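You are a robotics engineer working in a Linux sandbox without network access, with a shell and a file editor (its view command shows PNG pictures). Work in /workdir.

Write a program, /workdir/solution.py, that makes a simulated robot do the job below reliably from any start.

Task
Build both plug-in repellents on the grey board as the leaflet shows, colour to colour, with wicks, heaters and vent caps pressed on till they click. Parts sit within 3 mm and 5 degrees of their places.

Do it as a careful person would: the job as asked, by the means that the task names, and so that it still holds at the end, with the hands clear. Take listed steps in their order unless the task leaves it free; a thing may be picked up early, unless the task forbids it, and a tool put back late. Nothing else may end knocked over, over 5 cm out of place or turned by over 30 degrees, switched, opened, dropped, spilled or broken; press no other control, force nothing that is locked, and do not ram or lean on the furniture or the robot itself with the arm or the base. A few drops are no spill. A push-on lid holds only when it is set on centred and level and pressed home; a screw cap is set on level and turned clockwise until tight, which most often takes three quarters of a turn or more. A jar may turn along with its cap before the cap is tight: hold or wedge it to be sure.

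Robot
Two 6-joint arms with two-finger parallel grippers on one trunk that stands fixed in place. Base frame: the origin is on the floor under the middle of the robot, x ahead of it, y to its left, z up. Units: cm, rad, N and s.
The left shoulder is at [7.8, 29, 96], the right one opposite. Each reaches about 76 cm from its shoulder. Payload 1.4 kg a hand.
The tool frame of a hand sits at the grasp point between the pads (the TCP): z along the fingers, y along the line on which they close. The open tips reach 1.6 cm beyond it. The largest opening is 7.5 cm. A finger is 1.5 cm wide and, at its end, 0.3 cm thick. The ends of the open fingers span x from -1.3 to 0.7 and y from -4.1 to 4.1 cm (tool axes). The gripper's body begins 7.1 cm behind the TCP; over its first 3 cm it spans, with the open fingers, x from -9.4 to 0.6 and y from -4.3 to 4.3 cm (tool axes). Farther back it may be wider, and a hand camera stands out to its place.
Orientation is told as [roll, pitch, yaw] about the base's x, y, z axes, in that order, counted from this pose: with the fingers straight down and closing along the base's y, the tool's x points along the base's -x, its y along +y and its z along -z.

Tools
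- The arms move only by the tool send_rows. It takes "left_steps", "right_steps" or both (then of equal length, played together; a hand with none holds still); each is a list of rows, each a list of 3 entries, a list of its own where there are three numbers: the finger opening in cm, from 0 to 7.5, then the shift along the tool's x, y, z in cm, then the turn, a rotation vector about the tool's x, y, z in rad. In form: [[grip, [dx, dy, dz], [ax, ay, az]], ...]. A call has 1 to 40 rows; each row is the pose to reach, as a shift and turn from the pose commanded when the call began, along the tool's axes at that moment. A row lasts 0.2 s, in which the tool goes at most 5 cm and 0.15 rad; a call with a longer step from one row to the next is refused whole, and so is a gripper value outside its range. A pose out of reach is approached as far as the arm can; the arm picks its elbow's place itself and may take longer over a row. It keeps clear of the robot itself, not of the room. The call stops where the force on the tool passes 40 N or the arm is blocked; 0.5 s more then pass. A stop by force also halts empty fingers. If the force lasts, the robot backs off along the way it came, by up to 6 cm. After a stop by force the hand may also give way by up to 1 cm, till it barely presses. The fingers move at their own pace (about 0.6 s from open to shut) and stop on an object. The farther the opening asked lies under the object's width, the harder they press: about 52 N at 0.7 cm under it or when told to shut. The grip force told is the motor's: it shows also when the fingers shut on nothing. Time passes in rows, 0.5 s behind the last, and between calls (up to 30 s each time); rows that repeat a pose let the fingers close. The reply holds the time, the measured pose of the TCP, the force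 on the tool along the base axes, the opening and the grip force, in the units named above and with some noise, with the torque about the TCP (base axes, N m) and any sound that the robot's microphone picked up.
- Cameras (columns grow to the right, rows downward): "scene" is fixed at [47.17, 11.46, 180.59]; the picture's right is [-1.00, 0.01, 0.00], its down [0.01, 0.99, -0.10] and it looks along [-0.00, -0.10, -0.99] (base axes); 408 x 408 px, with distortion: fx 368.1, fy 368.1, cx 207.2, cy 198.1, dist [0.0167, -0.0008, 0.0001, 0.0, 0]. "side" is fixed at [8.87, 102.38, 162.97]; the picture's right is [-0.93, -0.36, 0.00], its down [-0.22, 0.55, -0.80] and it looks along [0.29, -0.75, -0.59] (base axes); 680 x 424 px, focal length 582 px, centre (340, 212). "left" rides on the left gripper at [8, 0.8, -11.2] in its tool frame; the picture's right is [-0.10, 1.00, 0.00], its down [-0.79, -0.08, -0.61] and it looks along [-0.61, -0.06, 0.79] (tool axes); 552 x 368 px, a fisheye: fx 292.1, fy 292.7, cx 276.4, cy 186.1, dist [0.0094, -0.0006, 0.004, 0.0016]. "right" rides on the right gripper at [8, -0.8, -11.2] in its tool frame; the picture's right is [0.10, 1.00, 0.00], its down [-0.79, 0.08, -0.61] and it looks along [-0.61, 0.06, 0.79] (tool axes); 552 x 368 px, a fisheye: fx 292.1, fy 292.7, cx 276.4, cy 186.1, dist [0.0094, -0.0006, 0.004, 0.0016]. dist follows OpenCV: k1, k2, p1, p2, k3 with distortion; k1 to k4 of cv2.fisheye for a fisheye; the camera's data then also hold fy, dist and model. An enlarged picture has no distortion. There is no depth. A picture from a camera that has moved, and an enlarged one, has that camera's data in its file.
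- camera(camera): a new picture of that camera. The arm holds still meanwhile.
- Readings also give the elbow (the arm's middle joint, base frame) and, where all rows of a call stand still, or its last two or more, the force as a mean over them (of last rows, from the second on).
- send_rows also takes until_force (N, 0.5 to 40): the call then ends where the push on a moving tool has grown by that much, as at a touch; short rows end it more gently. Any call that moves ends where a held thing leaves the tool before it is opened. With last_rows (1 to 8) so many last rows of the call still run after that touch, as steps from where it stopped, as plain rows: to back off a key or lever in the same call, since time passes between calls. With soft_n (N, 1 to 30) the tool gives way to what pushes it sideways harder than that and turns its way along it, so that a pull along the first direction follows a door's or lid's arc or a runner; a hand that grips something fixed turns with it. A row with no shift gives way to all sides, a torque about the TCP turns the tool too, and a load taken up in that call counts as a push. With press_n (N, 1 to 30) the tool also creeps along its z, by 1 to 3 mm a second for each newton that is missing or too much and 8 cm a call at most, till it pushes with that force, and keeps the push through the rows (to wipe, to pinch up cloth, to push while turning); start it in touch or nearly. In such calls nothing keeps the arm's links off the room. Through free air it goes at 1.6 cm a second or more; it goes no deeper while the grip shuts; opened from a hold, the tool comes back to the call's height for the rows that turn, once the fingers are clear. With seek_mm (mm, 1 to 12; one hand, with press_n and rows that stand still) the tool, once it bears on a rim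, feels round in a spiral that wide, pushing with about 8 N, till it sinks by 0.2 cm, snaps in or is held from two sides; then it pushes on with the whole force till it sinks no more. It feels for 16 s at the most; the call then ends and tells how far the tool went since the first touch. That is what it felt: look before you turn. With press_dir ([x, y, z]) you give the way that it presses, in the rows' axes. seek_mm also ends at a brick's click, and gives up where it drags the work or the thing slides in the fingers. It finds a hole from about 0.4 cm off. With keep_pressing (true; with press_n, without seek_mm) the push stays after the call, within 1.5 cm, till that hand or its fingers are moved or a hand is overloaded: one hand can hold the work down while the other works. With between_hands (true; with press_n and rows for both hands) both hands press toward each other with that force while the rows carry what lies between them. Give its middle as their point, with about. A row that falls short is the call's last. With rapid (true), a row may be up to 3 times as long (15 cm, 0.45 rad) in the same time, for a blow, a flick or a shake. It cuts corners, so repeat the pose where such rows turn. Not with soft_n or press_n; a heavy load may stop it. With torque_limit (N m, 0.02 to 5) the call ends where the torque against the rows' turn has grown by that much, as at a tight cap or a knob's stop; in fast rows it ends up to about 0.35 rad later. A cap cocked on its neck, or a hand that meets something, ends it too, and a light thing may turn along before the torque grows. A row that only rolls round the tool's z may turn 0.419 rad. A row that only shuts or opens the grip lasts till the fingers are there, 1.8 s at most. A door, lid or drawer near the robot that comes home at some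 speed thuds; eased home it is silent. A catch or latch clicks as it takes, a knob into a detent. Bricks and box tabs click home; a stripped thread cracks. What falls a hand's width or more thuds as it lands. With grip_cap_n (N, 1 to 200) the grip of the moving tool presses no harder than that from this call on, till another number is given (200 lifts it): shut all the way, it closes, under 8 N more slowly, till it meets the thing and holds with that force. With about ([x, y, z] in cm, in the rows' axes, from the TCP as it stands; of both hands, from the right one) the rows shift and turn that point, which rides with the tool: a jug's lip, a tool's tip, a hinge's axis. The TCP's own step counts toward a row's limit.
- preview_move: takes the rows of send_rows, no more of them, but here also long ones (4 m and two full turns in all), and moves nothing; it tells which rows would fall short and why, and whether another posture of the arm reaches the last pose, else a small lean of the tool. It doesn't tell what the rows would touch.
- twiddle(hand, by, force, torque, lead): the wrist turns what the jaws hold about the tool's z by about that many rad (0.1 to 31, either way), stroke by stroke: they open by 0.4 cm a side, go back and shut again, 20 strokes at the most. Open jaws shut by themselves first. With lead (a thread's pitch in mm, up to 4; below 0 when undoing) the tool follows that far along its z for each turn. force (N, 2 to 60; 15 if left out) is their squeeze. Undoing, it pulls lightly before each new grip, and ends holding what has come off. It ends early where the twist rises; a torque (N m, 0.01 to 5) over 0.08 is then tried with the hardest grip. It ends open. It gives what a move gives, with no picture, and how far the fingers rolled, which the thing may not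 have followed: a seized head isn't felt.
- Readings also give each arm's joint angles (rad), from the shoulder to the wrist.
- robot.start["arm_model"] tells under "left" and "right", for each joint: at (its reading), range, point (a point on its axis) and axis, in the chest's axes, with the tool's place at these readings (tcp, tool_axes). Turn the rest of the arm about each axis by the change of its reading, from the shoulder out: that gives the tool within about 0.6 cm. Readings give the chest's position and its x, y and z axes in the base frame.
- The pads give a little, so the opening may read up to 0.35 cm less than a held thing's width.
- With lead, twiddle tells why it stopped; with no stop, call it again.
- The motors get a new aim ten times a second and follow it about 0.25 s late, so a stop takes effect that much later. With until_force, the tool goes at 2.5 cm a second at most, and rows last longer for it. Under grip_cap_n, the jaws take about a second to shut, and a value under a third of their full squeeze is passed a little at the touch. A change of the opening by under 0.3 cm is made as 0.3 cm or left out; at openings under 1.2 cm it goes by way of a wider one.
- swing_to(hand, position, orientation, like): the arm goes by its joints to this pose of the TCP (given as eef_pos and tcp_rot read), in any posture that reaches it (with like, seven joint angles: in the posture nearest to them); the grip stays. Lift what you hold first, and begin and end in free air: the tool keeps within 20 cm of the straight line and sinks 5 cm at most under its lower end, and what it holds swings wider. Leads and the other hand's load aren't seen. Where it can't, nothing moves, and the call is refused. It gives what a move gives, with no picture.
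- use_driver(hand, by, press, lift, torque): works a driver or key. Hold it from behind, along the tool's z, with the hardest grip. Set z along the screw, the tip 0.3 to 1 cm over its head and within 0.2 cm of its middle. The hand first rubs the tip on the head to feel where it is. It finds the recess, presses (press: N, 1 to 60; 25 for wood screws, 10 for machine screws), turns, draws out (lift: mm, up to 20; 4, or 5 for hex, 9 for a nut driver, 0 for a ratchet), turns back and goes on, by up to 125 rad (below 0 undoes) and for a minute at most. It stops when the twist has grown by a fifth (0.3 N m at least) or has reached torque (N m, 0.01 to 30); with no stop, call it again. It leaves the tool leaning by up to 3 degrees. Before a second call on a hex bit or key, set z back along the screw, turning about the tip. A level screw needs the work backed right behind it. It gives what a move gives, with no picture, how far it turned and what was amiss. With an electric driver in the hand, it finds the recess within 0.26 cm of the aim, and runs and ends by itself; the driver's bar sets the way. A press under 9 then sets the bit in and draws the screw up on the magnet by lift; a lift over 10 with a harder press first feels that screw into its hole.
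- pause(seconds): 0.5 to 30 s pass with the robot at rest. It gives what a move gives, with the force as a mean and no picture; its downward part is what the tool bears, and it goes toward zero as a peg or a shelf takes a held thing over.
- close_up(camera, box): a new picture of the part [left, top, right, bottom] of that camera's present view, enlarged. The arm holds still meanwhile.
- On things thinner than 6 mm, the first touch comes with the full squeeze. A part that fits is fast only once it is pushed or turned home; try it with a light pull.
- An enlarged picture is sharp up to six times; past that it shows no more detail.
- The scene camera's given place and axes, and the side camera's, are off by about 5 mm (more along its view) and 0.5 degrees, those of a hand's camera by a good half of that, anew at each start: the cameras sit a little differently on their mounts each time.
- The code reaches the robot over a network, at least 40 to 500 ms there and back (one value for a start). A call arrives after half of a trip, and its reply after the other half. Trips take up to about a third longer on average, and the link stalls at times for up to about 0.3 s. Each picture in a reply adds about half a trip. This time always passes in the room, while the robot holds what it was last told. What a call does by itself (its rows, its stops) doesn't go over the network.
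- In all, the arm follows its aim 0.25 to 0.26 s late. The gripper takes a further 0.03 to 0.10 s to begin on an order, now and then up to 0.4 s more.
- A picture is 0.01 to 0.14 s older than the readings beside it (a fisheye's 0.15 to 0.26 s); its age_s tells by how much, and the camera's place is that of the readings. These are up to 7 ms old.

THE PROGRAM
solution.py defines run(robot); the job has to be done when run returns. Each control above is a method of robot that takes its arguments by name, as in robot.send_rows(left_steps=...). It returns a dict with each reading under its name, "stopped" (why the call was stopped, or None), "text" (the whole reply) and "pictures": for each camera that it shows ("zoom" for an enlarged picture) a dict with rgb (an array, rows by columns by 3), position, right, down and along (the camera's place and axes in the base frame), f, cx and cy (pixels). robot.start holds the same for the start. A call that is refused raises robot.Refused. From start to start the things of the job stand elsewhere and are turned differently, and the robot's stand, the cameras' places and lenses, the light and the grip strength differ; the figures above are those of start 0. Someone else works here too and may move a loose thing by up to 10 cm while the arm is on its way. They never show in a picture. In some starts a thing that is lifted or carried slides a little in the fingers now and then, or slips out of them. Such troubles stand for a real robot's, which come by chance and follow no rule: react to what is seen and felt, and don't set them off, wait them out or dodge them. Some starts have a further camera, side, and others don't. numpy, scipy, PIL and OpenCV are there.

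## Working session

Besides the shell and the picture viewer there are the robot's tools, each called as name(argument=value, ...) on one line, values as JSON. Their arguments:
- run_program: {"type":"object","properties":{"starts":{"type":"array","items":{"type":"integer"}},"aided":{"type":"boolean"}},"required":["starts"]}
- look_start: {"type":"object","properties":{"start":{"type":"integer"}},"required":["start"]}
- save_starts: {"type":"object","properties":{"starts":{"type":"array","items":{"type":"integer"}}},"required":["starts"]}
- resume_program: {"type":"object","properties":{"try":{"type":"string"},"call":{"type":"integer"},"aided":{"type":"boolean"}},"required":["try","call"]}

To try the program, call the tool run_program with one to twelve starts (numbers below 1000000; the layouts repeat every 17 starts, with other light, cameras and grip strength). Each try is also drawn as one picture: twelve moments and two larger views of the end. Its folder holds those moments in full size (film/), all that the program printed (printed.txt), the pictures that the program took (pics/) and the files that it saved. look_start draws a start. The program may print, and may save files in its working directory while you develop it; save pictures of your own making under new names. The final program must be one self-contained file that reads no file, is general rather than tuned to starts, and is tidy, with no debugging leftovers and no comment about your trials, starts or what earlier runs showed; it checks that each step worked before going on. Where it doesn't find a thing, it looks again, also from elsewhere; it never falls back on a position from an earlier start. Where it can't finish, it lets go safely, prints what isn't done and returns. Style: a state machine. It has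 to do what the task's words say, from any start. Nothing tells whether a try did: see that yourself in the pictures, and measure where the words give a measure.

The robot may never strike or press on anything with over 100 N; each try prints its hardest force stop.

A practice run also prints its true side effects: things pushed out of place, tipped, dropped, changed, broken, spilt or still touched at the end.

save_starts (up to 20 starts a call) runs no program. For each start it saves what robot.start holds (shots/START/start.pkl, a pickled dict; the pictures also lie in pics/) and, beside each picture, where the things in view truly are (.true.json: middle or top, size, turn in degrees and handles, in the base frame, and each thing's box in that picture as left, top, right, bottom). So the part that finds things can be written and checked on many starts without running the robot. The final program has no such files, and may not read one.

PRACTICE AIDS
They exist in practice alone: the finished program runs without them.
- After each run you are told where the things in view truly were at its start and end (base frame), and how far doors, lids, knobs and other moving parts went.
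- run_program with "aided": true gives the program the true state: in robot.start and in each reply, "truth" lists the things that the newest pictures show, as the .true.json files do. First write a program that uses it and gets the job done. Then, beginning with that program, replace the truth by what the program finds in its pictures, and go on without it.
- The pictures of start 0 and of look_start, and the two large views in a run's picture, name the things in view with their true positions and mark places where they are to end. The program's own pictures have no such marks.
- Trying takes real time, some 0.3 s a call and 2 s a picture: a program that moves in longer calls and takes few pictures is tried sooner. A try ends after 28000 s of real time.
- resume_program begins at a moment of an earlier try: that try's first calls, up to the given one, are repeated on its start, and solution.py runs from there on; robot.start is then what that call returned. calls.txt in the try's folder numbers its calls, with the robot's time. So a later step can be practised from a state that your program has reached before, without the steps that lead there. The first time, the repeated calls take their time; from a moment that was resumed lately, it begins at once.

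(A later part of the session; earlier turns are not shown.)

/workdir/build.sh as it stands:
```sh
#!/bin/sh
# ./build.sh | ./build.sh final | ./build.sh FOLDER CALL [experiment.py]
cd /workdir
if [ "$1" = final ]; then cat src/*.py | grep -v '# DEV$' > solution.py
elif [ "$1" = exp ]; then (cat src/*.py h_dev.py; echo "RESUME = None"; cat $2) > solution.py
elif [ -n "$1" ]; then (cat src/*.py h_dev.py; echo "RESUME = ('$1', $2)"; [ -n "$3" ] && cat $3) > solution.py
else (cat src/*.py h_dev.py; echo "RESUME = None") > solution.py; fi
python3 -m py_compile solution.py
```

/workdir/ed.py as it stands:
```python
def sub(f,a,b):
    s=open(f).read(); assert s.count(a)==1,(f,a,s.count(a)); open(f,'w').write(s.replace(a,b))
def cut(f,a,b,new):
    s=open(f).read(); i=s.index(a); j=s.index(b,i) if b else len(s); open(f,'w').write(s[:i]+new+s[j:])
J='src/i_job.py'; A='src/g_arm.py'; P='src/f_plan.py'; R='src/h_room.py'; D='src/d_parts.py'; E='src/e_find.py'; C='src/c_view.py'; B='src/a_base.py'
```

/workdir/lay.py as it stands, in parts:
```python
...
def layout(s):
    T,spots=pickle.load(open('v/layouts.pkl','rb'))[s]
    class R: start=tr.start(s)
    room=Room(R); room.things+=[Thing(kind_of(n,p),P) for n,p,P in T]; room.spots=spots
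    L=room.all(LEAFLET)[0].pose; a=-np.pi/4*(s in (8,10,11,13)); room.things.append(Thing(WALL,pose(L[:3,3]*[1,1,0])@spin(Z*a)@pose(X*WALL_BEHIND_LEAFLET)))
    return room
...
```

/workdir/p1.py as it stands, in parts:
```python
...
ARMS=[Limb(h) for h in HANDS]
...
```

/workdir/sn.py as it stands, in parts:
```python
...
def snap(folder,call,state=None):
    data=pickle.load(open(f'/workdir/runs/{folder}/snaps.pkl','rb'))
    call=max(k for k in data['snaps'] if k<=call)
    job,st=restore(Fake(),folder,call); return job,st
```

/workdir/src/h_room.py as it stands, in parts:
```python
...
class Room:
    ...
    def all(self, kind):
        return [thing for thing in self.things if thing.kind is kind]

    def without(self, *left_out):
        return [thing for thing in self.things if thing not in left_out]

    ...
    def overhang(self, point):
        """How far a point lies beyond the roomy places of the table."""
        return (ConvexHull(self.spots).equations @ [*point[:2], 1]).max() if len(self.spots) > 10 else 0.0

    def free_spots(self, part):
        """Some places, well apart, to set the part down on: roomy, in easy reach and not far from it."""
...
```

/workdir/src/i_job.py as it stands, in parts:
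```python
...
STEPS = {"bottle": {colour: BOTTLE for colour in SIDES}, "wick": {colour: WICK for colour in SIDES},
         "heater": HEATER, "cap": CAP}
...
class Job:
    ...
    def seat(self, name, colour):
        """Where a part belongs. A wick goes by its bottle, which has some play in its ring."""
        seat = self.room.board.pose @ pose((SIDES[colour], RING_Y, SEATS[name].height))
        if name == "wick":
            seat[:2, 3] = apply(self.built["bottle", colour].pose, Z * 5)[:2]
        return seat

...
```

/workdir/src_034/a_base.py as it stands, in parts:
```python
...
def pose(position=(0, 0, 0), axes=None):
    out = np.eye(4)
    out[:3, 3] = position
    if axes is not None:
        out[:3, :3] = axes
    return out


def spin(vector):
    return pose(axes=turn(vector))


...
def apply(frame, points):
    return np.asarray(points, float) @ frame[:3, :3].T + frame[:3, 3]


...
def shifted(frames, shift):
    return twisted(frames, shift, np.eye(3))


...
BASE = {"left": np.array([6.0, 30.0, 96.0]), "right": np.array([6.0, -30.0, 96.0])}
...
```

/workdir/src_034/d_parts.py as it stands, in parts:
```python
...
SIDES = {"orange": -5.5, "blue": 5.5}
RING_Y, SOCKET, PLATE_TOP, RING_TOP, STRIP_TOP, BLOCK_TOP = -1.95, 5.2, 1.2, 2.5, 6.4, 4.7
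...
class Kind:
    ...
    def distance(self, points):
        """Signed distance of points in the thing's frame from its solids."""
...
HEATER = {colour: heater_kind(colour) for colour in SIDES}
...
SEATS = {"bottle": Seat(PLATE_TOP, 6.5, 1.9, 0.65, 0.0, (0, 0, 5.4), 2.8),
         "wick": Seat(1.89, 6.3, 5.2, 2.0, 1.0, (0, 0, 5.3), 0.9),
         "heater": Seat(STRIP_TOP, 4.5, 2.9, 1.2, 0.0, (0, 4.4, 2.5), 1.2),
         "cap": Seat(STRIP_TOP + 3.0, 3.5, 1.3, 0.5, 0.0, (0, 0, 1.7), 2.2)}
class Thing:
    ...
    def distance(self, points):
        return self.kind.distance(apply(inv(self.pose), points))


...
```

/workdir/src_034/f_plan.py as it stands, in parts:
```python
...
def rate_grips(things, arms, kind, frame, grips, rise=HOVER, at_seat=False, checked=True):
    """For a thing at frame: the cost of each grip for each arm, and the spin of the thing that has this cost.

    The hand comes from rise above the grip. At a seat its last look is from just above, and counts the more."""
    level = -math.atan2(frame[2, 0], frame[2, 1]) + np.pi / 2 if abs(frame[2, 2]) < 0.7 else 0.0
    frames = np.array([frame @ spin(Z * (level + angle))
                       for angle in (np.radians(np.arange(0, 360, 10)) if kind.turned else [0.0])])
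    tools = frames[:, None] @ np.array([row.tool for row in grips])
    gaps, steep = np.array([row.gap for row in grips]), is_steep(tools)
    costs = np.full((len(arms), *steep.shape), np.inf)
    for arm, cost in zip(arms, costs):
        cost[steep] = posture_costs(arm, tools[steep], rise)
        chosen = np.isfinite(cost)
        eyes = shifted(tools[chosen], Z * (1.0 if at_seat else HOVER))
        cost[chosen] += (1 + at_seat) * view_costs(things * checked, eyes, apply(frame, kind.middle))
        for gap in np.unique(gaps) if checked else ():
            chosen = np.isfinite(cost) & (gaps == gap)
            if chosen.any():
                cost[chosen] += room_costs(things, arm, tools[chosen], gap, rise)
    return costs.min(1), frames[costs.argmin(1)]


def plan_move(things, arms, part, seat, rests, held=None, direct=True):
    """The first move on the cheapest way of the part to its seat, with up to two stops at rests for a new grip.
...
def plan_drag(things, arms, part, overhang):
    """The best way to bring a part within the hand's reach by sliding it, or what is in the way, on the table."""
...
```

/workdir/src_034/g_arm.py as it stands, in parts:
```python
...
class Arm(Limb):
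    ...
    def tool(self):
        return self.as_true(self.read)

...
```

```bash
cd /workdir && sed -E 's/ +/ /g; s/\[ /[/g; s/ \]/]/g' runs/035_start2018/notes.txt | grep -v -E " arm |check (board|block|heater|cap|wick)|mount 0" | sed -n '/^\[108 .*state recover/,$p' | awk '!($4=="confirm" && $7<0.22)' | cut -c1-120 | head -70; ls runs/035_start2018/pics | sed -n '25,75p' | grep png | tr '\n' ' '; ls runs/035_start2018 | grep fit | tr '\n' ' ' | cut -c1-1500; cat mont.py
```

```text
[108 208s 693] state recover
[109 214s 700] state survey
[113 222s 728] confirm bottle 0.8 0.25 [51.96 -0.79 77.74] [-0.96 0.15 -0.26]
[113 222s 728] confirm bottle 0.8 0.25 [51.96 -0.79 77.74] [-0.96 0.15 -0.26]
[115 222s 738] confirm bottle 0.9 0.3 [51.59 -0.84 77.7] [-0.84 -0.12 -0.52]
[115 222s 738] confirm bottle 0.86 0.29 [51.85 -0.74 77.71] [-0.92 -0.22 0.32]
[115 222s 739] confirm bottle 0.9 0.3 [51.59 -0.84 77.7] [-0.84 -0.12 -0.52]
[115 222s 739] state choose
[115 222s 740] choose ('bottle', 'blue') [51.59 -0.84 77.7] [10.1] ('right', 3.5, False)
[115 222s 740] state fetch
[117 236s 769] sight bottle True 0.3 [0.88 1.36 0.52] [58.34 45.1 -164.15] [0.96 -0. 0.29]
[117 236s 769] TROUBLE the bottle is not where it was
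[117 236s 769] state recover
[118 244s 788] state survey
[122 250s 813] confirm bottle 0.81 0.46 [51.89 -0.73 77.81] [-0.98 0.11 -0.17]
[122 250s 814] confirm bottle 0.77 0.22 [52.43 -0.56 77.71] [-0.92 0.28 0.29]
[122 250s 814] confirm bottle 0.81 0.47 [51.89 -0.73 77.8] [-0.98 0.11 -0.17]
[124 250s 825] confirm bottle 0.9 0.31 [51.58 -0.83 77.7] [-0.84 -0.12 -0.52]
[124 250s 826] confirm bottle 0.86 0.3 [51.84 -0.73 77.73] [-0.92 -0.21 0.33]
[124 250s 827] confirm bottle 0.9 0.32 [51.58 -0.84 77.7] [-0.84 -0.12 -0.52]
[133 250s 879] confirm bottle 0.39 0.22 [53.82 13.52 80.47] [-1. 0. -0.]
[133 250s 879] confirm bottle 0.41 0.76 [51.09 12.55 81.4] [0. -0. 1.]
[136 250s 902] confirm bottle 0.51 0.32 [50.65 12.74 80.79] [-0.39 0.19 0.9]
[136 250s 902] state choose
[136 250s 903] choose ('bottle', 'blue') [51.58 -0.84 77.7] [11.2] ('right', 3.5, False)
[136 250s 903] state fetch
[138 280s 939] sight bottle True 0.34 [0.7 1.13 1.09] [-55.69 -44. 163.23] [0.96 -0.01 0.27]
[138 280s 939] TROUBLE the bottle is not where it was
[138 280s 939] state recover
[139 288s 960] state survey
[143 294s 987] confirm bottle 0.81 0.45 [51.89 -0.73 77.81] [-0.98 0.11 -0.17]
[143 294s 989] confirm bottle 0.81 0.45 [51.89 -0.73 77.8] [-0.98 0.11 -0.17]
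[145 294s 1001] confirm bottle 0.9 0.31 [51.54 -0.77 77.7] [-0.84 -0.12 -0.52]
[145 294s 1001] confirm bottle 0.87 0.32 [51.8 -0.68 77.71] [-0.92 -0.22 0.32]
[145 294s 1002] confirm bottle 0.9 0.32 [51.54 -0.77 77.7] [-0.84 -0.12 -0.52]
[153 294s 1046] confirm bottle 0.41 0.76 [51.09 12.55 81.4] [0. -0. 1.]
[156 294s 1067] confirm bottle 0.51 0.34 [50.64 12.74 80.79] [-0.39 0.19 0.9]
[156 294s 1067] state choose
[156 294s 1069] choose ('bottle', 'blue') [51.54 -0.77 77.7] [11.7] ('right', 3.5, False)
[156 294s 1069] state fetch
[158 324s 1105] sight bottle True 0.33 [1.6 1.69 -0.28] [-54.63 -43.52 162.76] [0.97 -0.01 0.26]
[158 324s 1105] TROUBLE the bottle is not where it was
[158 324s 1105] state recover
[159 332s 1125] state survey
[163 338s 1149] confirm bottle 0.81 0.49 [51.89 -0.73 77.81] [-0.98 0.11 -0.17]
[163 338s 1150] confirm bottle 0.81 0.48 [51.89 -0.73 77.8] [-0.98 0.11 -0.17]
[165 338s 1160] confirm bottle 0.9 0.32 [51.58 -0.83 77.7] [-0.84 -0.12 -0.52]
[165 338s 1161] confirm bottle 0.86 0.29 [51.83 -0.71 77.73] [-0.92 -0.21 0.33]
[165 338s 1161] confirm bottle 0.9 0.31 [51.58 -0.83 77.7] [-0.84 -0.12 -0.52]
[169 338s 1183] confirm bottle 0.4 0.25 [49.79 -13.98 80.47] [-1. 0. -0.]
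[174 338s 1206] confirm bottle 0.41 0.75 [51.09 12.55 81.4] [0. -0. 1.]
[177 338s 1222] confirm bottle 0.51 0.33 [50.64 12.74 80.79] [-0.39 0.19 0.9]
[183 338s 1255] confirm bottle 0.88 0.37 [51.97 -2.97 76.88] [-0.96 0.27 -0.07]
[183 338s 1255] confirm bottle 0.86 0.45 [52.36 -2.83 77.02] [-1. 0. -0.]
[183 338s 1256] confirm bottle 0.88 0.37 [51.97 -2.97 76.88] [-0.96 0.27 -0.07]
[186 338s 1276] confirm bottle 0.9 0.23 [51.99 -1.76 77.38] [-0.94 -0.17 -0.31]
[186 338s 1276] confirm bottle 0.85 0.23 [52.25 -1.68 77.52] [-0.99 0.04 0.13]
[186 338s 1277] confirm bottle 0.9 0.24 [52.04 -1.81 77.39] [-0.94 -0.16 -0.32]
[187 338s 1283] confirm bottle 0.9 0.24 [52.09 -1.9 77.4] [-0.94 -0.15 -0.32]
[188 338s 1289] confirm bottle 0.9 0.25 [52.17 -1.95 77.41] [-0.94 -0.12 -0.33]
[200 338s 1371] state look_around
[206 402s 1412] confirm bottle 0.84 0.34 [51.46 -1.91 77.29] [-0.98 0.01 -0.22]
[206 402s 1412] confirm bottle 0.81 0.39 [51.92 -1.89 77.26] [-0.95 0.31 0.05]
[206 402s 1413] confirm bottle 0.84 0.34 [51.46 -1.91 77.29] [-0.98 0.01 -0.22]
[207 402s 1419] confirm bottle 0.85 0.28 [51.47 -1.94 77.3] [-0.96 0.16 -0.25]
[216 402s 1480] confirm bottle 0.57 0.24 [51. 11.37 80.57] [-1. 0.06 -0.08]
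[219 402s 1502] confirm bottle 0.52 0.24 [51.35 13.06 80.39] [-0.91 0.31 -0.28]
[221 402s 1513] confirm bottle 0.57 0.25 [50.91 11.25 80.36] [-0.98 0.19 -0.12]
[224 402s 1533] confirm bottle 0.59 0.27 [48.76 13.33 79.49] [-0.84 0.11 -0.53]
[226 402s 1544] confirm bottle 0.59 0.24 [48.94 13.29 80.3] [-0.84 0.05 -0.53]
013_zoom.png 014_zoom.png 015_zoom.png 017_zoom.png 020_zoom.png 021_zoom.png 023_zoom.png 030_zoom.png 033_zoom.png 038_zoom.png 039_scene.png 041_zoom.png 051_zoom.png 052_zoom.png 057_scene.png 058_zoom.png 059_zoom.png 060_zoom.png 061_zoom.png 063_zoom.png 064_zoom.png 065_zoom.png 066_zoom.png 068_zoom.png 069_zoom.png fit017_001_bottle.jpg fit019_002_bottle.jpg fit025_003_board.jpg fit025_004_bottle.jpg fit027_005_board.jpg fit027_006_bottle.jpg fit031_007_board.jpg fit031_008_bottle.jpg fit034_009_bottle.jpg fit042_010_board.jpg fit042_011_bottle.jpg fit042_012_bottle.jpg fit042_013_bottle.jpg fit042_014_bottle.jpg fit042_015_bottle.jpg fit043_016_bottle.jpg fit043_017_bottle.jpg fit043_018_bottle.jpg fit043_019_bottle.jpg fit043_020_bottle.jpg fit066_021_bottle.jpg fit066_022_bottle.jpg fit066_023_bottle.jpg fit066_024_bottle.jpg fit066_025_bottle.jpg fit066_026_bottle.jpg fit066_027_bottle.jpg fit066_028_bottle.jpg fit066_029_bottle.jpg fit066_030_bottle.jpg fit066_031_bottle.jpg fit066_032_bottle.jpg fit066_033_bottle.jpg fit066_034_bottle.jpg fit066_035_bottle.jpg fit066_036_bottle.jpg fit066_037_bottle.jpg fit066_038_bottle.jpg fit066_039_bottle.jpg fit066_040_bottle.jpg fit070_041_block.jpg fit072_042_block.jpg fit085_043_bottle.jpg fit091_044_bottle.jpg fit098_045_bottle.jpg fit107_046_board.jpg fit107_047_bottle.jpg fit107_048_bottle.jpg fit107_049_bottle.jpg fit107_050_bottle.jpg fit107_051_bottle.jpg fit107_052_bottle.jpg fit107_053_bottle.jpg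 fit107_054_bottle.jpg fit108_055_bottle.jpg fit108_056_bottle.jpg fit108_057_bottle.jpg fit108_058_bottle.jpg fit108_059_bottle.jpg fit108_060_bottle.jpg fit108_061_bottle.jpg fit108_062_bottle.jpg fit117_063_bottle.jpg fit117_064_bottle.jpg fit117_065_bottle.jpg fit117_066_bottle.jpg fit117_067_bottle.jpg fit117_068_bottle.jpg fit117_069_
import sys
from PIL import Image, ImageDraw
def mont(files,out,cols=2,scale=1.0,labels=None):
    ims=[Image.open(f).convert('RGB') if isinstance(f,str) else Image.fromarray(f) for f in files]
    ims=[i.resize((int(i.width*scale),int(i.height*scale)),Image.LANCZOS) for i in ims]
    w=max(i.width for i in ims);h=max(i.height for i in ims)
    rows=(len(ims)+cols-1)//cols
    M=Image.new('RGB',(w*cols,h*rows))
    d=ImageDraw.Draw(M)
    for k,i in enumerate(ims):
        M.paste(i,((k%cols)*w,(k//cols)*h))
        l=labels[k] if labels else (files[k].split('/')[-1] if isinstance(files[k],str) else str(k))
        d.text(((k%cols)*w+3,(k//cols)*h+3),l,fill=(255,255,0))
    M.save(out)
if __name__=='__main__':
    mont(sys.argv[4:],sys.argv[1],int(sys.argv[2]),float(sys.argv[3]))
```

View /workdir/runs/035_start2018/film.png

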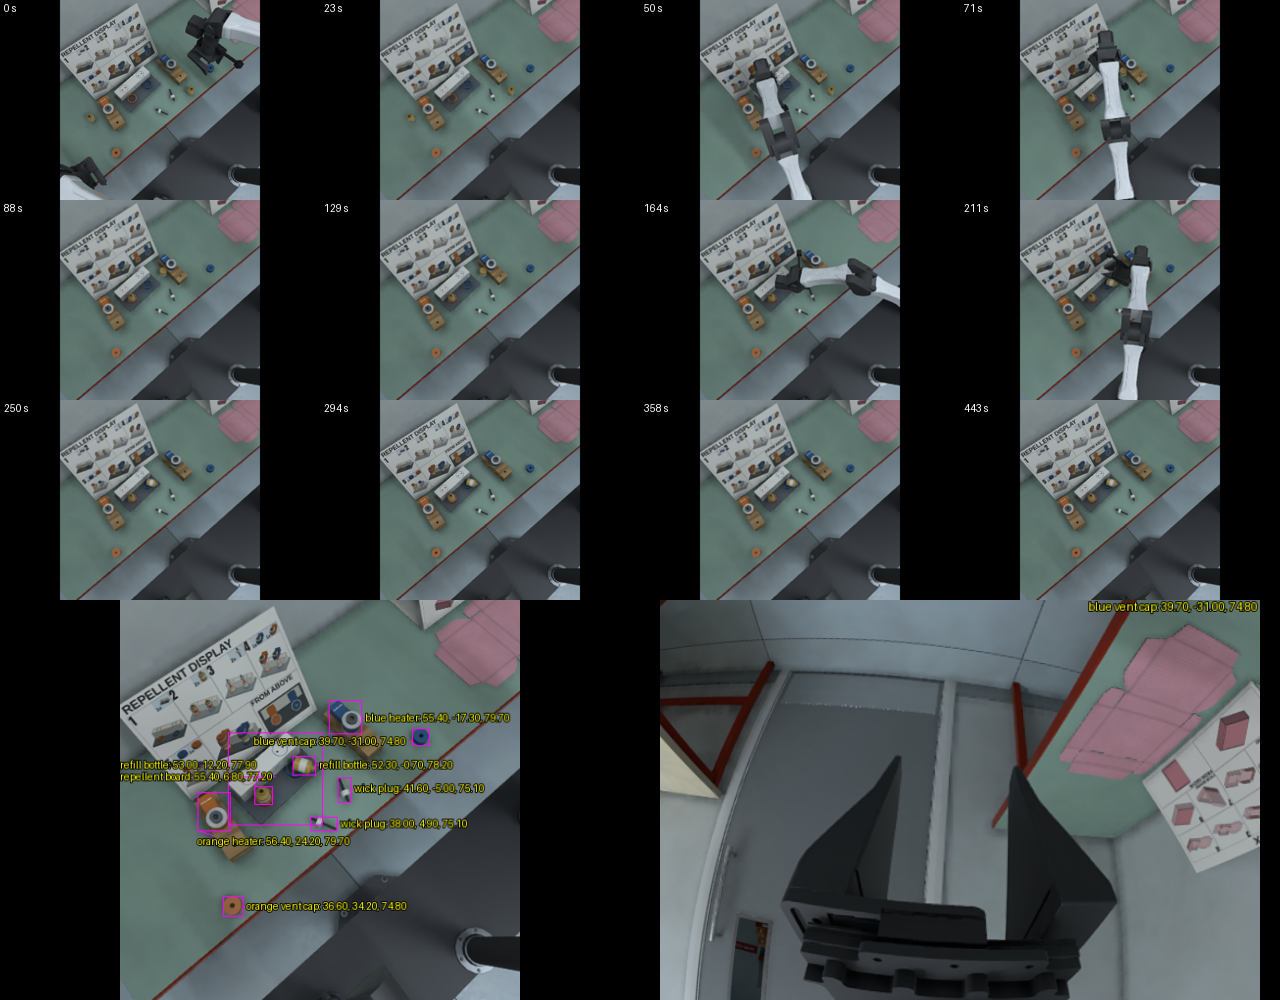

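```bash
cd /workdir && R=runs/035_start2018; ls $R/pics | grep png | tr '\n' ' ' | cut -c700-1900; echo; python3 mont.py m.png 3 0.62 $R/fit043_016_bottle.jpg $R/fit066_021_bottle.jpg $R/fit085_043_bottle.jpg $R/fit108_055_bottle.jpg $R/fit117_063_bottle.jpg $(ls $R/fit138_* | head -1); python3 -c "
from PIL import Image; print(Image.open('m.png').size)"; cat sn.py; cat lay.py | head -40
```

```text
zoom.png 121_zoom.png 131_zoom.png 132_zoom.png 137_scene.png 138_zoom.png 139_zoom.png 140_zoom.png 141_zoom.png 144_zoom.png 148_scene.png 149_zoom.png 150_zoom.png 151_zoom.png 152_zoom.png 153_zoom.png 154_zoom.png 155_zoom.png 156_zoom.png 157_zoom.png 158_zoom.png 159_zoom.png 161_zoom.png 162_zoom.png 163_zoom.png 164_zoom.png 165_zoom.png 168_zoom.png 171_scene.png 172_zoom.png 173_zoom.png 174_zoom.png 175_zoom.png 176_zoom.png 177_zoom.png 178_zoom.png 179_zoom.png 180_zoom.png 181_zoom.png 182_zoom.png 183_zoom.png 185_zoom.png 186_zoom.png 187_zoom.png 189_zoom.png 193_scene.png 194_zoom.png 195_zoom.png 196_zoom.png 197_zoom.png 198_zoom.png 199_zoom.png 200_zoom.png 201_zoom.png 202_zoom.png 203_zoom.png 204_zoom.png 205_zoom.png 206_zoom.png 207_zoom.png 208_zoom.png 210_zoom.png 211_side.png 212_zoom.png 213_zoom.png 214_zoom.png 215_zoom.png 216_zoom.png 217_zoom.png 218_zoom.png 219_zoom.png 220_zoom.png 221_zoom.png 222_zoom.png 224_zoom.png 225_zoom.png 226_zoom.png 227_zoom.png 228_zoom.png 229_zoom.png 230_zoom.png 231_zoom.png 232_zoom.png 233_zoom.png 234_zoom.png 237_zoom.png 238_zoom.png 239_zoom.png 240_zoom.png 241_zoom.png 242_zoom.png 243_zoom.png 244_z

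(1026, 684)
from dv import *
import io
exec(open('/workdir/h_dev.py').read().replace("def note(","def note_(").replace("def keep(","def keep_("))
np.set_printoptions(precision=2,suppress=True,linewidth=170)
class Fake:
    class Refused(Exception): pass
    start={'pictures':{}}
def snap(folder,call,state=None):
    data=pickle.load(open(f'/workdir/runs/{folder}/snaps.pkl','rb'))
    call=max(k for k in data['snaps'] if k<=call)
    job,st=restore(Fake(),folder,call); return job,st
from dv import *
def make():
    out={}
    for s in range(17):
        k=[0,1,36,3,4,5,6,7,8,9,10,45,12,13,14,15,16][s]
        T=from_truth(tr.truth(k)); T=[t for t in T if t.kind is not BLOCK]
        T+=[Thing(BLOCK,t.pose@inv(HEATER_ON_BLOCK)) for t in T if t.kind.name=='heater']
        if not any(t.kind is LEAFLET for t in T):
            P=Paints(View(tr.start(k)['pictures']['scene'])); T.append(Thing(LEAFLET,P.search(LEAFLET,LEAFLET.rests,[t for t in T if t.kind is BOARD])[0][1]))
        for t in T:
            if t.kind is WICK:
                sc=np.zeros(4)
                for j in range(s,1100,17):
                    if os.path.exists(f'shots/{j}'):
                        for c in ('scene','side'):
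                            if c in tr.start(j)['pictures']:
                                P=Paints(View(tr.start(j)['pictures'][c])); sc+=[max(P.match(WICK,[turned_about(t.pose,WICK.middle,a*np.pi/2)],2.0,[o for o in T if o is not t])[0]-0.4,0) for a in range(4)]
                print('   wick',t.middle,sc)
                if sc.argmax()%2 and sc.max()>0.2: t.pose=turned_about(t.pose,WICK.middle,sc.argmax()*np.pi/2); print('   TURNED')
        spots=grid(*[np.arange(low, high, 2.5) for low, high in WORK_AREA.T]).reshape(-1,2); ok=np.zeros(len(spots),bool)
        for j in range(s,1100,17):
            if os.path.exists(f'shots/{j}'):
                for c in ('scene','side'):
                    if c in tr.start(j)['pictures']: ok|=Paints(View(tr.start(j)['pictures'][c])).bare(spots,5.5)
        out[s]=([(t.kind.name,t.kind.paints,t.pose) for t in T],spots[ok]); print(s,len(T),ok.sum())
    pickle.dump(out,open('v/layouts.pkl','wb'))
def kind_of(n,p): return dict(board=BOARD,block=BLOCK,leaflet=LEAFLET,bottle=BOTTLE,wick=WICK).get(n) or (HEATER if n=='heater' else CAP)[p[0]]
def layout(s):
    T,spots=pickle.load(open('v/layouts.pkl','rb'))[s]
    class R: start=tr.start(s)
    room=Room(R); room.things+=[Thing(kind_of(n,p),P) for n,p,P in T]; room.spots=spots
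    L=room.all(LEAFLET)[0].pose; a=-np.pi/4*(s in (8,10,11,13)); room.things.append(Thing(WALL,pose(L[:3,3]*[1,1,0])@spin(Z*a)@pose(X*WALL_BEHIND_LEAFLET)))
    return room
if __name__=='__main__': make()
```

View /workdir/m.png

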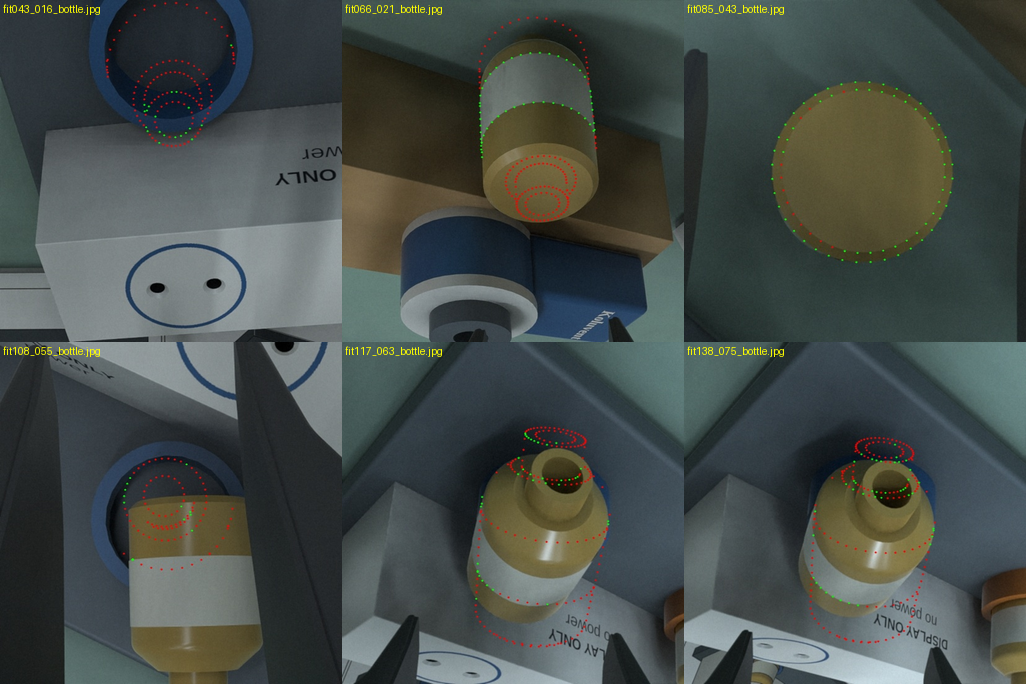

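```bash
cd /workdir && R=runs/035_start2017; cat > y1.py <<'E'
from sn import *
job,st=snap('035_start2017',223); room=job.room
for t in room.things[1:]: print(t.kind.name,t.kind.paints[:1],t.middle,t.pose[2,:3],np.degrees(math.atan2(t.pose[1,1],t.pose[0,1])).round(),t.doubted)
h=room.all(HEATER['blue'])[0]; print(h.pose)
for chk in (False,True):
    c,_=rate_grips(room.things,job.arms,h.kind,h.pose,h.kind.grips,checked=chk); print(chk,np.isfinite(c).sum(1),c.min(1))
print(len(h.kind.grips))
E
python3 y1.py; ls $R/pics | grep png | awk -F_ '$1>215 && $1<260' | tr '\n' ' '; ls $R/film
```

```text
board ('white',) [49.78 13.98 77.2 ] [0. 0. 1.] -152.0 False
leaflet ('white',) [68.56 -4.12 87.25] [-0.   -0.5   0.87] -43.0 False
block ('wood',) [64.13 20.81 76.35] [-0. -0.  1.] 131.0 False
block ('wood',) [33.14  1.2  76.35] [-0.  0.  1.] 145.0 False
heater ('orange',) [52.15  9.01 81.4 ] [0. 0. 1.] -152.0 False
cap ('orange',) [71.78 39.82 74.85] [-0. -0.  1.] 94.0 False
cap ('blue',) [ 30.51 -10.99  74.85] [-0. -0.  1.] 90.0 False
bottle ('amber',) [48.96 19.71 77.9 ] [0. 0. 1.] -152.0 False
bottle ('amber',) [54.15  9.92 77.89] [0. 0. 1.] -152.0 False
wick ('white',) [48.97 19.71 79.44] [0. 0. 1.] -152.0 False
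wick ('white',) [54.15  9.92 79.44] [0. 0. 1.] -152.0 False
wall () [ 84.26 -19.32 100.  ] [0. 0. 1.] 46.0 False
heater ('blue',) [42.67  4.62 76.6 ] [-0.   -0.24 -0.97] -45.0 True
[[ 0.71  0.69 -0.17 41.33]
 [ 0.71 -0.69  0.17  5.95]
 [-0.   -0.24 -0.97 78.1 ]
 [ 0.    0.    0.    1.  ]]
False [22 60] [0.02 0.29]
True [ 5 12] [0.33 0.49]
796
220_scene.png 221_zoom.png 223_zoom.png 230_zoom.png 232_zoom.png 237_zoom.png 245_zoom.png 246_scene.png 248_zoom.png 257_scene.png 258_zoom.png 00_0s.png
01_54s.png
02_105s.png
03_193s.png
04_312s.png
05_474s.png
06_585s.png
07_732s.png
08_848s.png
09_965s.png
10_1082s.png
11_1173s.png
```

```bash
cd /workdir && cat > y2.py <<'E'
from sn import *
job,st=snap('035_start2017',223); room=job.room
h=room.all(HEATER['blue'])[0]; kind=h.kind; G=kind.grips; arms=job.arms
def d(g):
    A=g.tool[:3,:3]; return f"w{g.width} z{A[:,2].round(2)} y{A[:,1].round(1)} p{g.tool[:3,3].round(1)}"
c,_=rate_grips(room.things,arms,kind,h.pose,G)
for a,i in zip(*np.where(np.isfinite(c))): print('start',a,i,c[a,i].round(1),d(G[i]))
others=room.without(h); seat=job.seat('heater','blue')
g,_=rate_grips(others,arms,kind,seat,G,4.5,True); print('goal',np.isfinite(g).sum(1),g.min(1))
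rests=room.rests(h); print(len(rests),room.free_spots(h))
t0=time.time()
T=np.array([rate_grips(others,arms,kind,r,G,checked=False)[0] for r,_ in rests]); print(time.time()-t0)
up=np.array([r[2,2]>0.7 for r,_ in rests])
s=np.isfinite(c)[None]&np.isfinite(T); print('rests reachable from start',s.any((1,2))[up].sum(),s.any((1,2))[~up].sum())
s=np.isfinite(g)[None]&np.isfinite(T); print('rests leading to goal',s.any((1,2))[up].sum(),s.any((1,2))[~up].sum())
print('grips on standing',[(d(G[i])) for i in np.flatnonzero(np.isfinite(T[~up]).any((0,1)))][::8])
E
python3 y2.py
```

```text
start 0 143 9.2 w5.0 z[-0.    0.66  0.75] y[1. 0. 0.] p[ 0.  -0.4  1.3]
start 0 144 0.6 w5.0 z[-0.    0.75  0.66] y[1. 0. 0.] p[ 0.  -0.4  1.3]
start 0 145 0.3 w5.0 z[-0.    0.83  0.56] y[1. 0. 0.] p[ 0.  -0.4  1.4]
start 0 146 0.9 w5.0 z[-0.    0.9   0.44] y[1. 0. 0.] p[ 0.  -0.4  1.4]
start 0 147 19.8 w5.0 z[-0.    0.95  0.32] y[1. 0. 0.] p[ 0.  -0.4  1.5]
start 1 143 9.7 w5.0 z[-0.    0.66  0.75] y[1. 0. 0.] p[ 0.  -0.4  1.3]
start 1 144 1.3 w5.0 z[-0.    0.75  0.66] y[1. 0. 0.] p[ 0.  -0.4  1.3]
start 1 145 1.3 w5.0 z[-0.    0.83  0.56] y[1. 0. 0.] p[ 0.  -0.4  1.4]
start 1 146 3.6 w5.0 z[-0.    0.9   0.44] y[1. 0. 0.] p[ 0.  -0.4  1.4]
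start 1 312 6.0 w5.0 z[0.   0.83 0.56] y[-1.  0.  0.] p[-0.  -0.3  1.2]
start 1 313 1.7 w5.0 z[0.   0.75 0.66] y[-1.  0.  0.] p[-0.  -0.2  1.1]
start 1 314 1.1 w5.0 z[0.   0.66 0.75] y[-1.  0.  0.] p[-0.  -0.2  1.1]
start 1 315 0.8 w5.0 z[0.   0.56 0.83] y[-1.  0.  0.] p[-0.  -0.1  1.1]
start 1 316 0.5 w5.0 z[0.   0.44 0.9 ] y[-1.  0.  0.] p[-0.  -0.1  1.1]
start 1 317 0.5 w5.0 z[0.   0.32 0.95] y[-1.  0.  0.] p[-0.  -0.   1.1]
start 1 318 0.7 w5.0 z[0.   0.2  0.98] y[-1.  0.  0.] p[0.  0.  1.1]
start 1 319 1.2 w5.0 z[0.   0.07 1.  ] y[-1.  0.  0.] p[0.  0.1 1.1]
goal [279  43] [0.03 0.44]
432 [array([ 39.5, -20.5]), array([ 39.5, -13. ]), array([ 47., -23.]), array([ 42., -28.]), array([62., 37.]), array([ 34.5, -25.5]), array([82. , 29.5]), array([72. , 29.5]), array([77. , 24.5]), array([ 29.5, -20.5])]
0.7391676902770996
rests reachable from start 0 0
rests leading to goal 207 81
grips on standing ['w3.0 z[-0.71  0.   -0.71] y[0. 1. 0.] p[0.5 0.  4.7]', 'w3.0 z[-0.6  -0.13 -0.79] y[-0.2  1.   0. ] p[0.4 0.1 4.8]', 'w3.0 z[-0.46 -0.2  -0.87] y[-0.4  0.9  0. ] p[0.3 0.1 4.8]', 'w3.0 z[-0.5   0.   -0.87] y[-0. -1.  0.] p[ 0.5 -0.   4.9]', 'w3.0 z[-0.6  -0.13 -0.79] y[ 0.2 -1.   0. ] p[0.5 0.1 4.8]', 'w3.0 z[-0.65 -0.29 -0.71] y[ 0.4 -0.9  0. ] p[0.6 0.3 4.7]', 'w3.0 z[-0.64 -0.47 -0.61] y[ 0.6 -0.8  0. ] p[0.6 0.5 4.6]', 'w3.0 z[-0.75  0.54 -0.38] y[-0.6 -0.8  0. ] p[ 0.8 -0.6  4.4]']
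```

View /workdir/runs/035_start2017/pics/221_zoom.png

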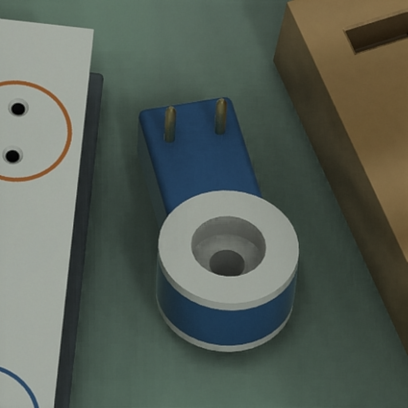

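```bash
cd /workdir && cat x7.py; cat dv.py | head -20; cat > e46.py <<'E'
from ed import *
sub(P,'''    level = -math.atan2(frame[2, 0], frame[2, 1]) + np.pi / 2 if abs(frame[2, 2]) < 0.7 else 0.0
    frames = np.array([frame @ spin(Z * (level + angle))
                       for angle in (np.radians(np.arange(0, 360, 10)) if kind.turned else [0.0])])
''','''    level = -math.atan2(frame[2, 0], frame[2, 1]) + np.pi / 2 if abs(frame[2, 2]) < 0.9 else 0.0
    angles = level + np.radians(np.arange(0, 360, 10)) if kind.turned else [0.0]
    frames = np.array([frame @ spin(Z * angle) for angle in angles])
''')
E
python3 e46.py; ./build.sh; python3 y2.py | tail -4 | cut -c1-400; cat p6.py | head -50
```

```text
def experiment(job, state):
    rng = np.random.default_rng(int(abs(job.arms[0].lens['rgb'].sum())) % 100000)
    todo = {k: int(rng.integers(2)) for k in ('bottle', 'wick', 'heater', 'cap')}
    plain = Arm.follow
    def follow(self, corners):
        name = self.part and self.part.kind.name
        if name in todo and job.move.seated:
            todo[name] -= 1
            if todo[name] < 0:
                del todo[name]
                reads = way_through(self.hand, corners)
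                k = min(int(len(reads) * rng.uniform(0.35, 1.0)), len(reads) - 1, 34)
                reads = np.r_[reads, [reads[-1]] * 4][:k + 4]
                rows = [[0.0 if i < k else min(self.opening + 1.5, 7.5), s[:3, 3].tolist(), turn_of(s).tolist()] for i, s in enumerate(inv(self.read) @ reads)]
                self.reply = self.robot.send_rows(**{self.hand + "_steps": rows})
                self.read = tool_pose(self.reply, self.hand); self.take_along()
                note('DROPPED', name, k, len(reads), self.part.middle)
                self.set_gap(0.0)
                raise Trouble('not dropped?')
        plain(self, corners)
    Arm.follow = follow
    job.run(job.survey)
import sys,pickle,time,glob,os
for f in sorted(glob.glob('/workdir/src/*.py')): exec(compile(open(f).read(),f,'exec'))
from mont import mont
def note(*a): pass
def keep(*a): pass
import tr
np.set_printoptions(precision=3,suppress=True,linewidth=170)
def draw(view,bodies,others=(),k=1,img=None,col=(0,255,0)):
    im=np.ascontiguousarray(view.rgb.clip(0,255).astype(np.uint8)) if img is None else img
    if img is None and k!=1: im=cv2.resize(im,None,fx=k,fy=k,interpolation=cv2.INTER_CUBIC)
    for s,T in bodies:
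        e=Edges(view,s,T,others)
        if not len(e): continue
        o,f=find_edges(view,e,3)
        for p,oo,ff in zip(e.pixels,o,f):
            c=col if (abs(oo)<1.5 and ff>0.3) else (255,0,0)
            cv2.circle(im,tuple((((p+0.5)*k-0.5)*16).astype(int)),14,c,-1,cv2.LINE_AA,4)
    return im
def yawp(x,y,z,deg): return pose((x,y,z),turn(Z*np.radians(deg)))
def from_truth(ths):
0.8301558494567871
rests reachable from start 0 100
rests leading to goal 207 53
grips on standing ['w3.6 z[-0.    0.75  0.66] y[1. 0. 0.] p[0.  4.  1.2]', 'w5.0 z[ 0.13  0.6  -0.79] y[ 1.  -0.2  0. ] p[-0.  -0.1  2.1]', 'w5.0 z[-0.2   0.46 -0.87] y[0.9 0.4 0. ] p[ 0.  -0.1  2.2]', 'w5.0 z[-0.    0.98  0.2 ] y[1. 0. 0.] p[ 0.  -0.4  1.5]', 'w3.6 z[ 0.    0.75 -0.66] y[-1.  0.  0.] p[-0.   4.   1.9]', 'w5.0 z[ 0.13  0.6  -0.79] y[-1.   0.2  0. ] p[-0.1 -0.3  2. ]', 'w5.0 z[-0.2
from p1 import *
rng=np.random.default_rng(0); name=sys.argv[1]; N=int(sys.argv[2]); tot=0; bad=[]; tight=0
for s in range(17):
    room=layout(s); B=room.board
    for b,c in zip(room.all(BOTTLE),SIDES): b.pose=B.pose@pose((SIDES[c],RING_Y,PLATE_TOP))
    for k in range(N):
        part=(room.all(WICK) if name=='wick' else [t for t in room.things if t.kind.name==name])[k%2]; p0=part.pose; others=room.without(part)
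        while 1:
            a=rng.uniform(); c=a*apply(p0,part.kind.middle)[:2]+(1-a)*B.middle[:2]+rng.normal(0,6,2); rest=part.kind.rests[rng.integers(len(part.kind.rests))]
            T=spin(Z*rng.uniform(0,7))@rest; T=shifted(T,np.r_[c-apply(T,part.kind.middle)[:2],74]); pts=apply(T,part.kind.cloud)
            if min(t.distance(pts).min() for t in others)>0.05 and room.overhang(np.r_[c,0])<4 and min(np.linalg.norm(c-b[:2]) for b in BASE.values())<70: break
        part.pose=T; cost=rate_grips(room.things,ARMS,part.kind,T,part.kind.grips,HOVER)[0].min(); tot+=1; tight+=8<cost<99
        if not np.isfinite(cost):
            b=min(BASE.values(),key=lambda b:np.linalg.norm(c-b[:2])); d=c-b[:2]; near=sorted((round(t.distance(pts).min(),1),t.kind.name) for t in others)[:2]
            bad.append(s); print(s,c.round(0),'r%.0f'%np.linalg.norm(d),'axis %.0f'%np.degrees(math.remainder(math.atan2(T[1,2],T[0,2])-math.atan2(d[1],d[0]),2*np.pi)),'up %.0f'%T[2,2],[(float(a),b) for a,b in near],flush=True)
        part.pose=p0
print(tot,'tight',tight,'none',len(bad))
```

```bash
cd /workdir && cat > p9.py <<'E'
from p1 import *
name=sys.argv[1]; N=int(sys.argv[2]); rng=np.random.default_rng(int(sys.argv[3]) if len(sys.argv)>3 else 0); stat=collections.Counter()
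for s in range(17):
    room=layout(s); B=room.board
    seat=lambda n,c: B.pose@pose((SIDES[c],RING_Y,SEATS[n].height))
    for n in list(STEPS)[:list(STEPS).index(name)]:
        for i,c in enumerate(SIDES): room.all(STEPS[n][c])[i if n in('bottle','wick') else 0].pose=seat(n,c)
    for k in range(N):
        colour=list(SIDES)[k%2]; part=room.all(STEPS[name][colour])[k%2 if name in('bottle','wick') else 0]; p0=part.pose; others=room.without(part); kind=part.kind
        R=kind.rests+([spin(X*np.pi)@pose(-Z*5.4)] if name=='bottle' else [])
        while 1:
            a=rng.uniform(); c=a*apply(p0,kind.middle)[:2]+(1-a)*seat(name,colour)[:2,3]+rng.normal(0,4,2); ri=rng.integers(len(R))
            T=spin(Z*rng.uniform(0,7))@R[ri]; T=shifted(T,np.r_[c-apply(T,kind.middle)[:2],74]); pts=apply(T,kind.cloud)
            if min(t.distance(pts).min() for t in others)>0.05 and room.overhang(np.r_[c,0])<4 and min(np.linalg.norm(c-b[:2]) for b in BASE.values())<70: break
        part.pose=T; t0=time.time(); m=plan_move(room.things,ARMS,part,seat(name,colour),room.rests(part)); dt=time.time()-t0
        grab=rate_grips(room.things,ARMS,kind,T,kind.grips)[0].min()
        res='ok' if m and m.awkwardness<8 else 'tight' if m else 'noroute' if np.isfinite(grab) else 'nogrip'
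        if res!='ok':
            d=plan_drag(room.things,ARMS,part,room.overhang); res+='+drag' if d and (not m or d.cost<m.awkwardness) else ''
            b=min(BASE.values(),key=lambda b:np.linalg.norm(c-b[:2])); near=sorted((round(t.distance(pts).min(),1),t.kind.name) for t in others)[:2]
            if not res.endswith('drag'): print(s,colour[0],res,'rest',ri,c.round(0),'r%.0f'%np.linalg.norm(c-b[:2]),[(float(a),b) for a,b in near],'grab %.1f'%grab,m and round(m.awkwardness,1),'%.0fs'%dt,flush=True)
        stat[res]+=1; stat['rest%d %s'%(ri,'ok' if res=='ok' else 'bad')]+=1
        part.pose=p0
print(sorted(stat.items()))
E
(timeout 560 python3 p9.py heater 6 > o1.txt 2>&1 &  timeout 560 python3 p9.py bottle 6 > o2.txt 2>&1; wait); cat o1.txt | cut -c1-200; echo; cat o2.txt | cut -c1-300
```

```text
0 b nogrip rest 1 [54. -8.] r53 [(0.4, 'board'), (3.2, 'block')] grab inf None 0s
0 o nogrip rest 1 [54. 16.] r50 [(0.1, 'board'), (0.1, 'wick')] grab inf None 0s
1 o nogrip rest 1 [54. 28.] r48 [(0.1, 'board'), (0.2, 'block')] grab inf None 0s
2 o nogrip rest 4 [38. 20.] r34 [(0.4, 'board'), (0.7, 'block')] grab inf None 0s
3 o nogrip rest 3 [62.  5.] r61 [(0.4, 'board'), (0.4, 'leaflet')] grab inf None 0s
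7 o nogrip rest 1 [56. 13.] r53 [(0.1, 'board'), (1.3, 'block')] grab inf None 0s
7 b nogrip rest 1 [ 63. -12.] r60 [(0.6, 'board'), (2.3, 'block')] grab inf None 0s
8 b nogrip rest 4 [38.  4.] r41 [(0.5, 'block'), (0.7, 'board')] grab inf None 0s
8 o nogrip rest 2 [60. 13.] r57 [(1.4, 'board'), (3.8, 'bottle')] grab inf None 0s
9 b nogrip rest 3 [ 54. -20.] r49 [(0.2, 'block'), (0.2, 'leaflet')] grab inf None 0s
10 b nogrip rest 3 [47.  3.] r49 [(0.3, 'board'), (3.0, 'block')] grab inf None 0s
16 b tight rest 3 [64.  6.] r63 [(2.3, 'block'), (3.1, 'board')] grab 14.8 14.8 9s
16 o nogrip rest 3 [54. 40.] r50 [(0.4, 'block'), (7.3, 'cap')] grab inf None 0s
[('nogrip', 12), ('nogrip+drag', 6), ('ok', 80), ('rest0 ok', 12), ('rest1 bad', 6), ('rest1 ok', 65), ('rest2 bad', 1), ('rest2 ok', 2), ('rest3 bad', 9), ('rest3 ok', 1), ('rest4 bad', 6), ('tight',

8 o tight rest 2 [61.  3.] r61 [(0.2, 'board'), (4.1, 'leaflet')] grab 0.4 17.3 16s
8 b nogrip rest 1 [ 51. -23.] r46 [(2.1, 'leaflet'), (8.1, 'block')] grab inf None 0s
9 b nogrip rest 2 [ 69. -26.] r64 [(1.4, 'leaflet'), (7.7, 'wall')] grab inf None 0s
9 b nogrip rest 2 [ 72. -27.] r66 [(2.1, 'leaflet'), (5.1, 'wall')] grab inf None 0s
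11 o nogrip rest 1 [63.  9.] r61 [(0.5, 'board'), (4.2, 'leaflet')] grab inf None 0s
[('nogrip', 4), ('nogrip+drag', 3), ('noroute+drag', 6), ('ok', 86), ('rest0 ok', 40), ('rest1 bad', 6), ('rest1 ok', 18), ('rest2 bad', 10), ('rest2 ok', 28), ('tight', 1), ('tight+drag', 2)]
```

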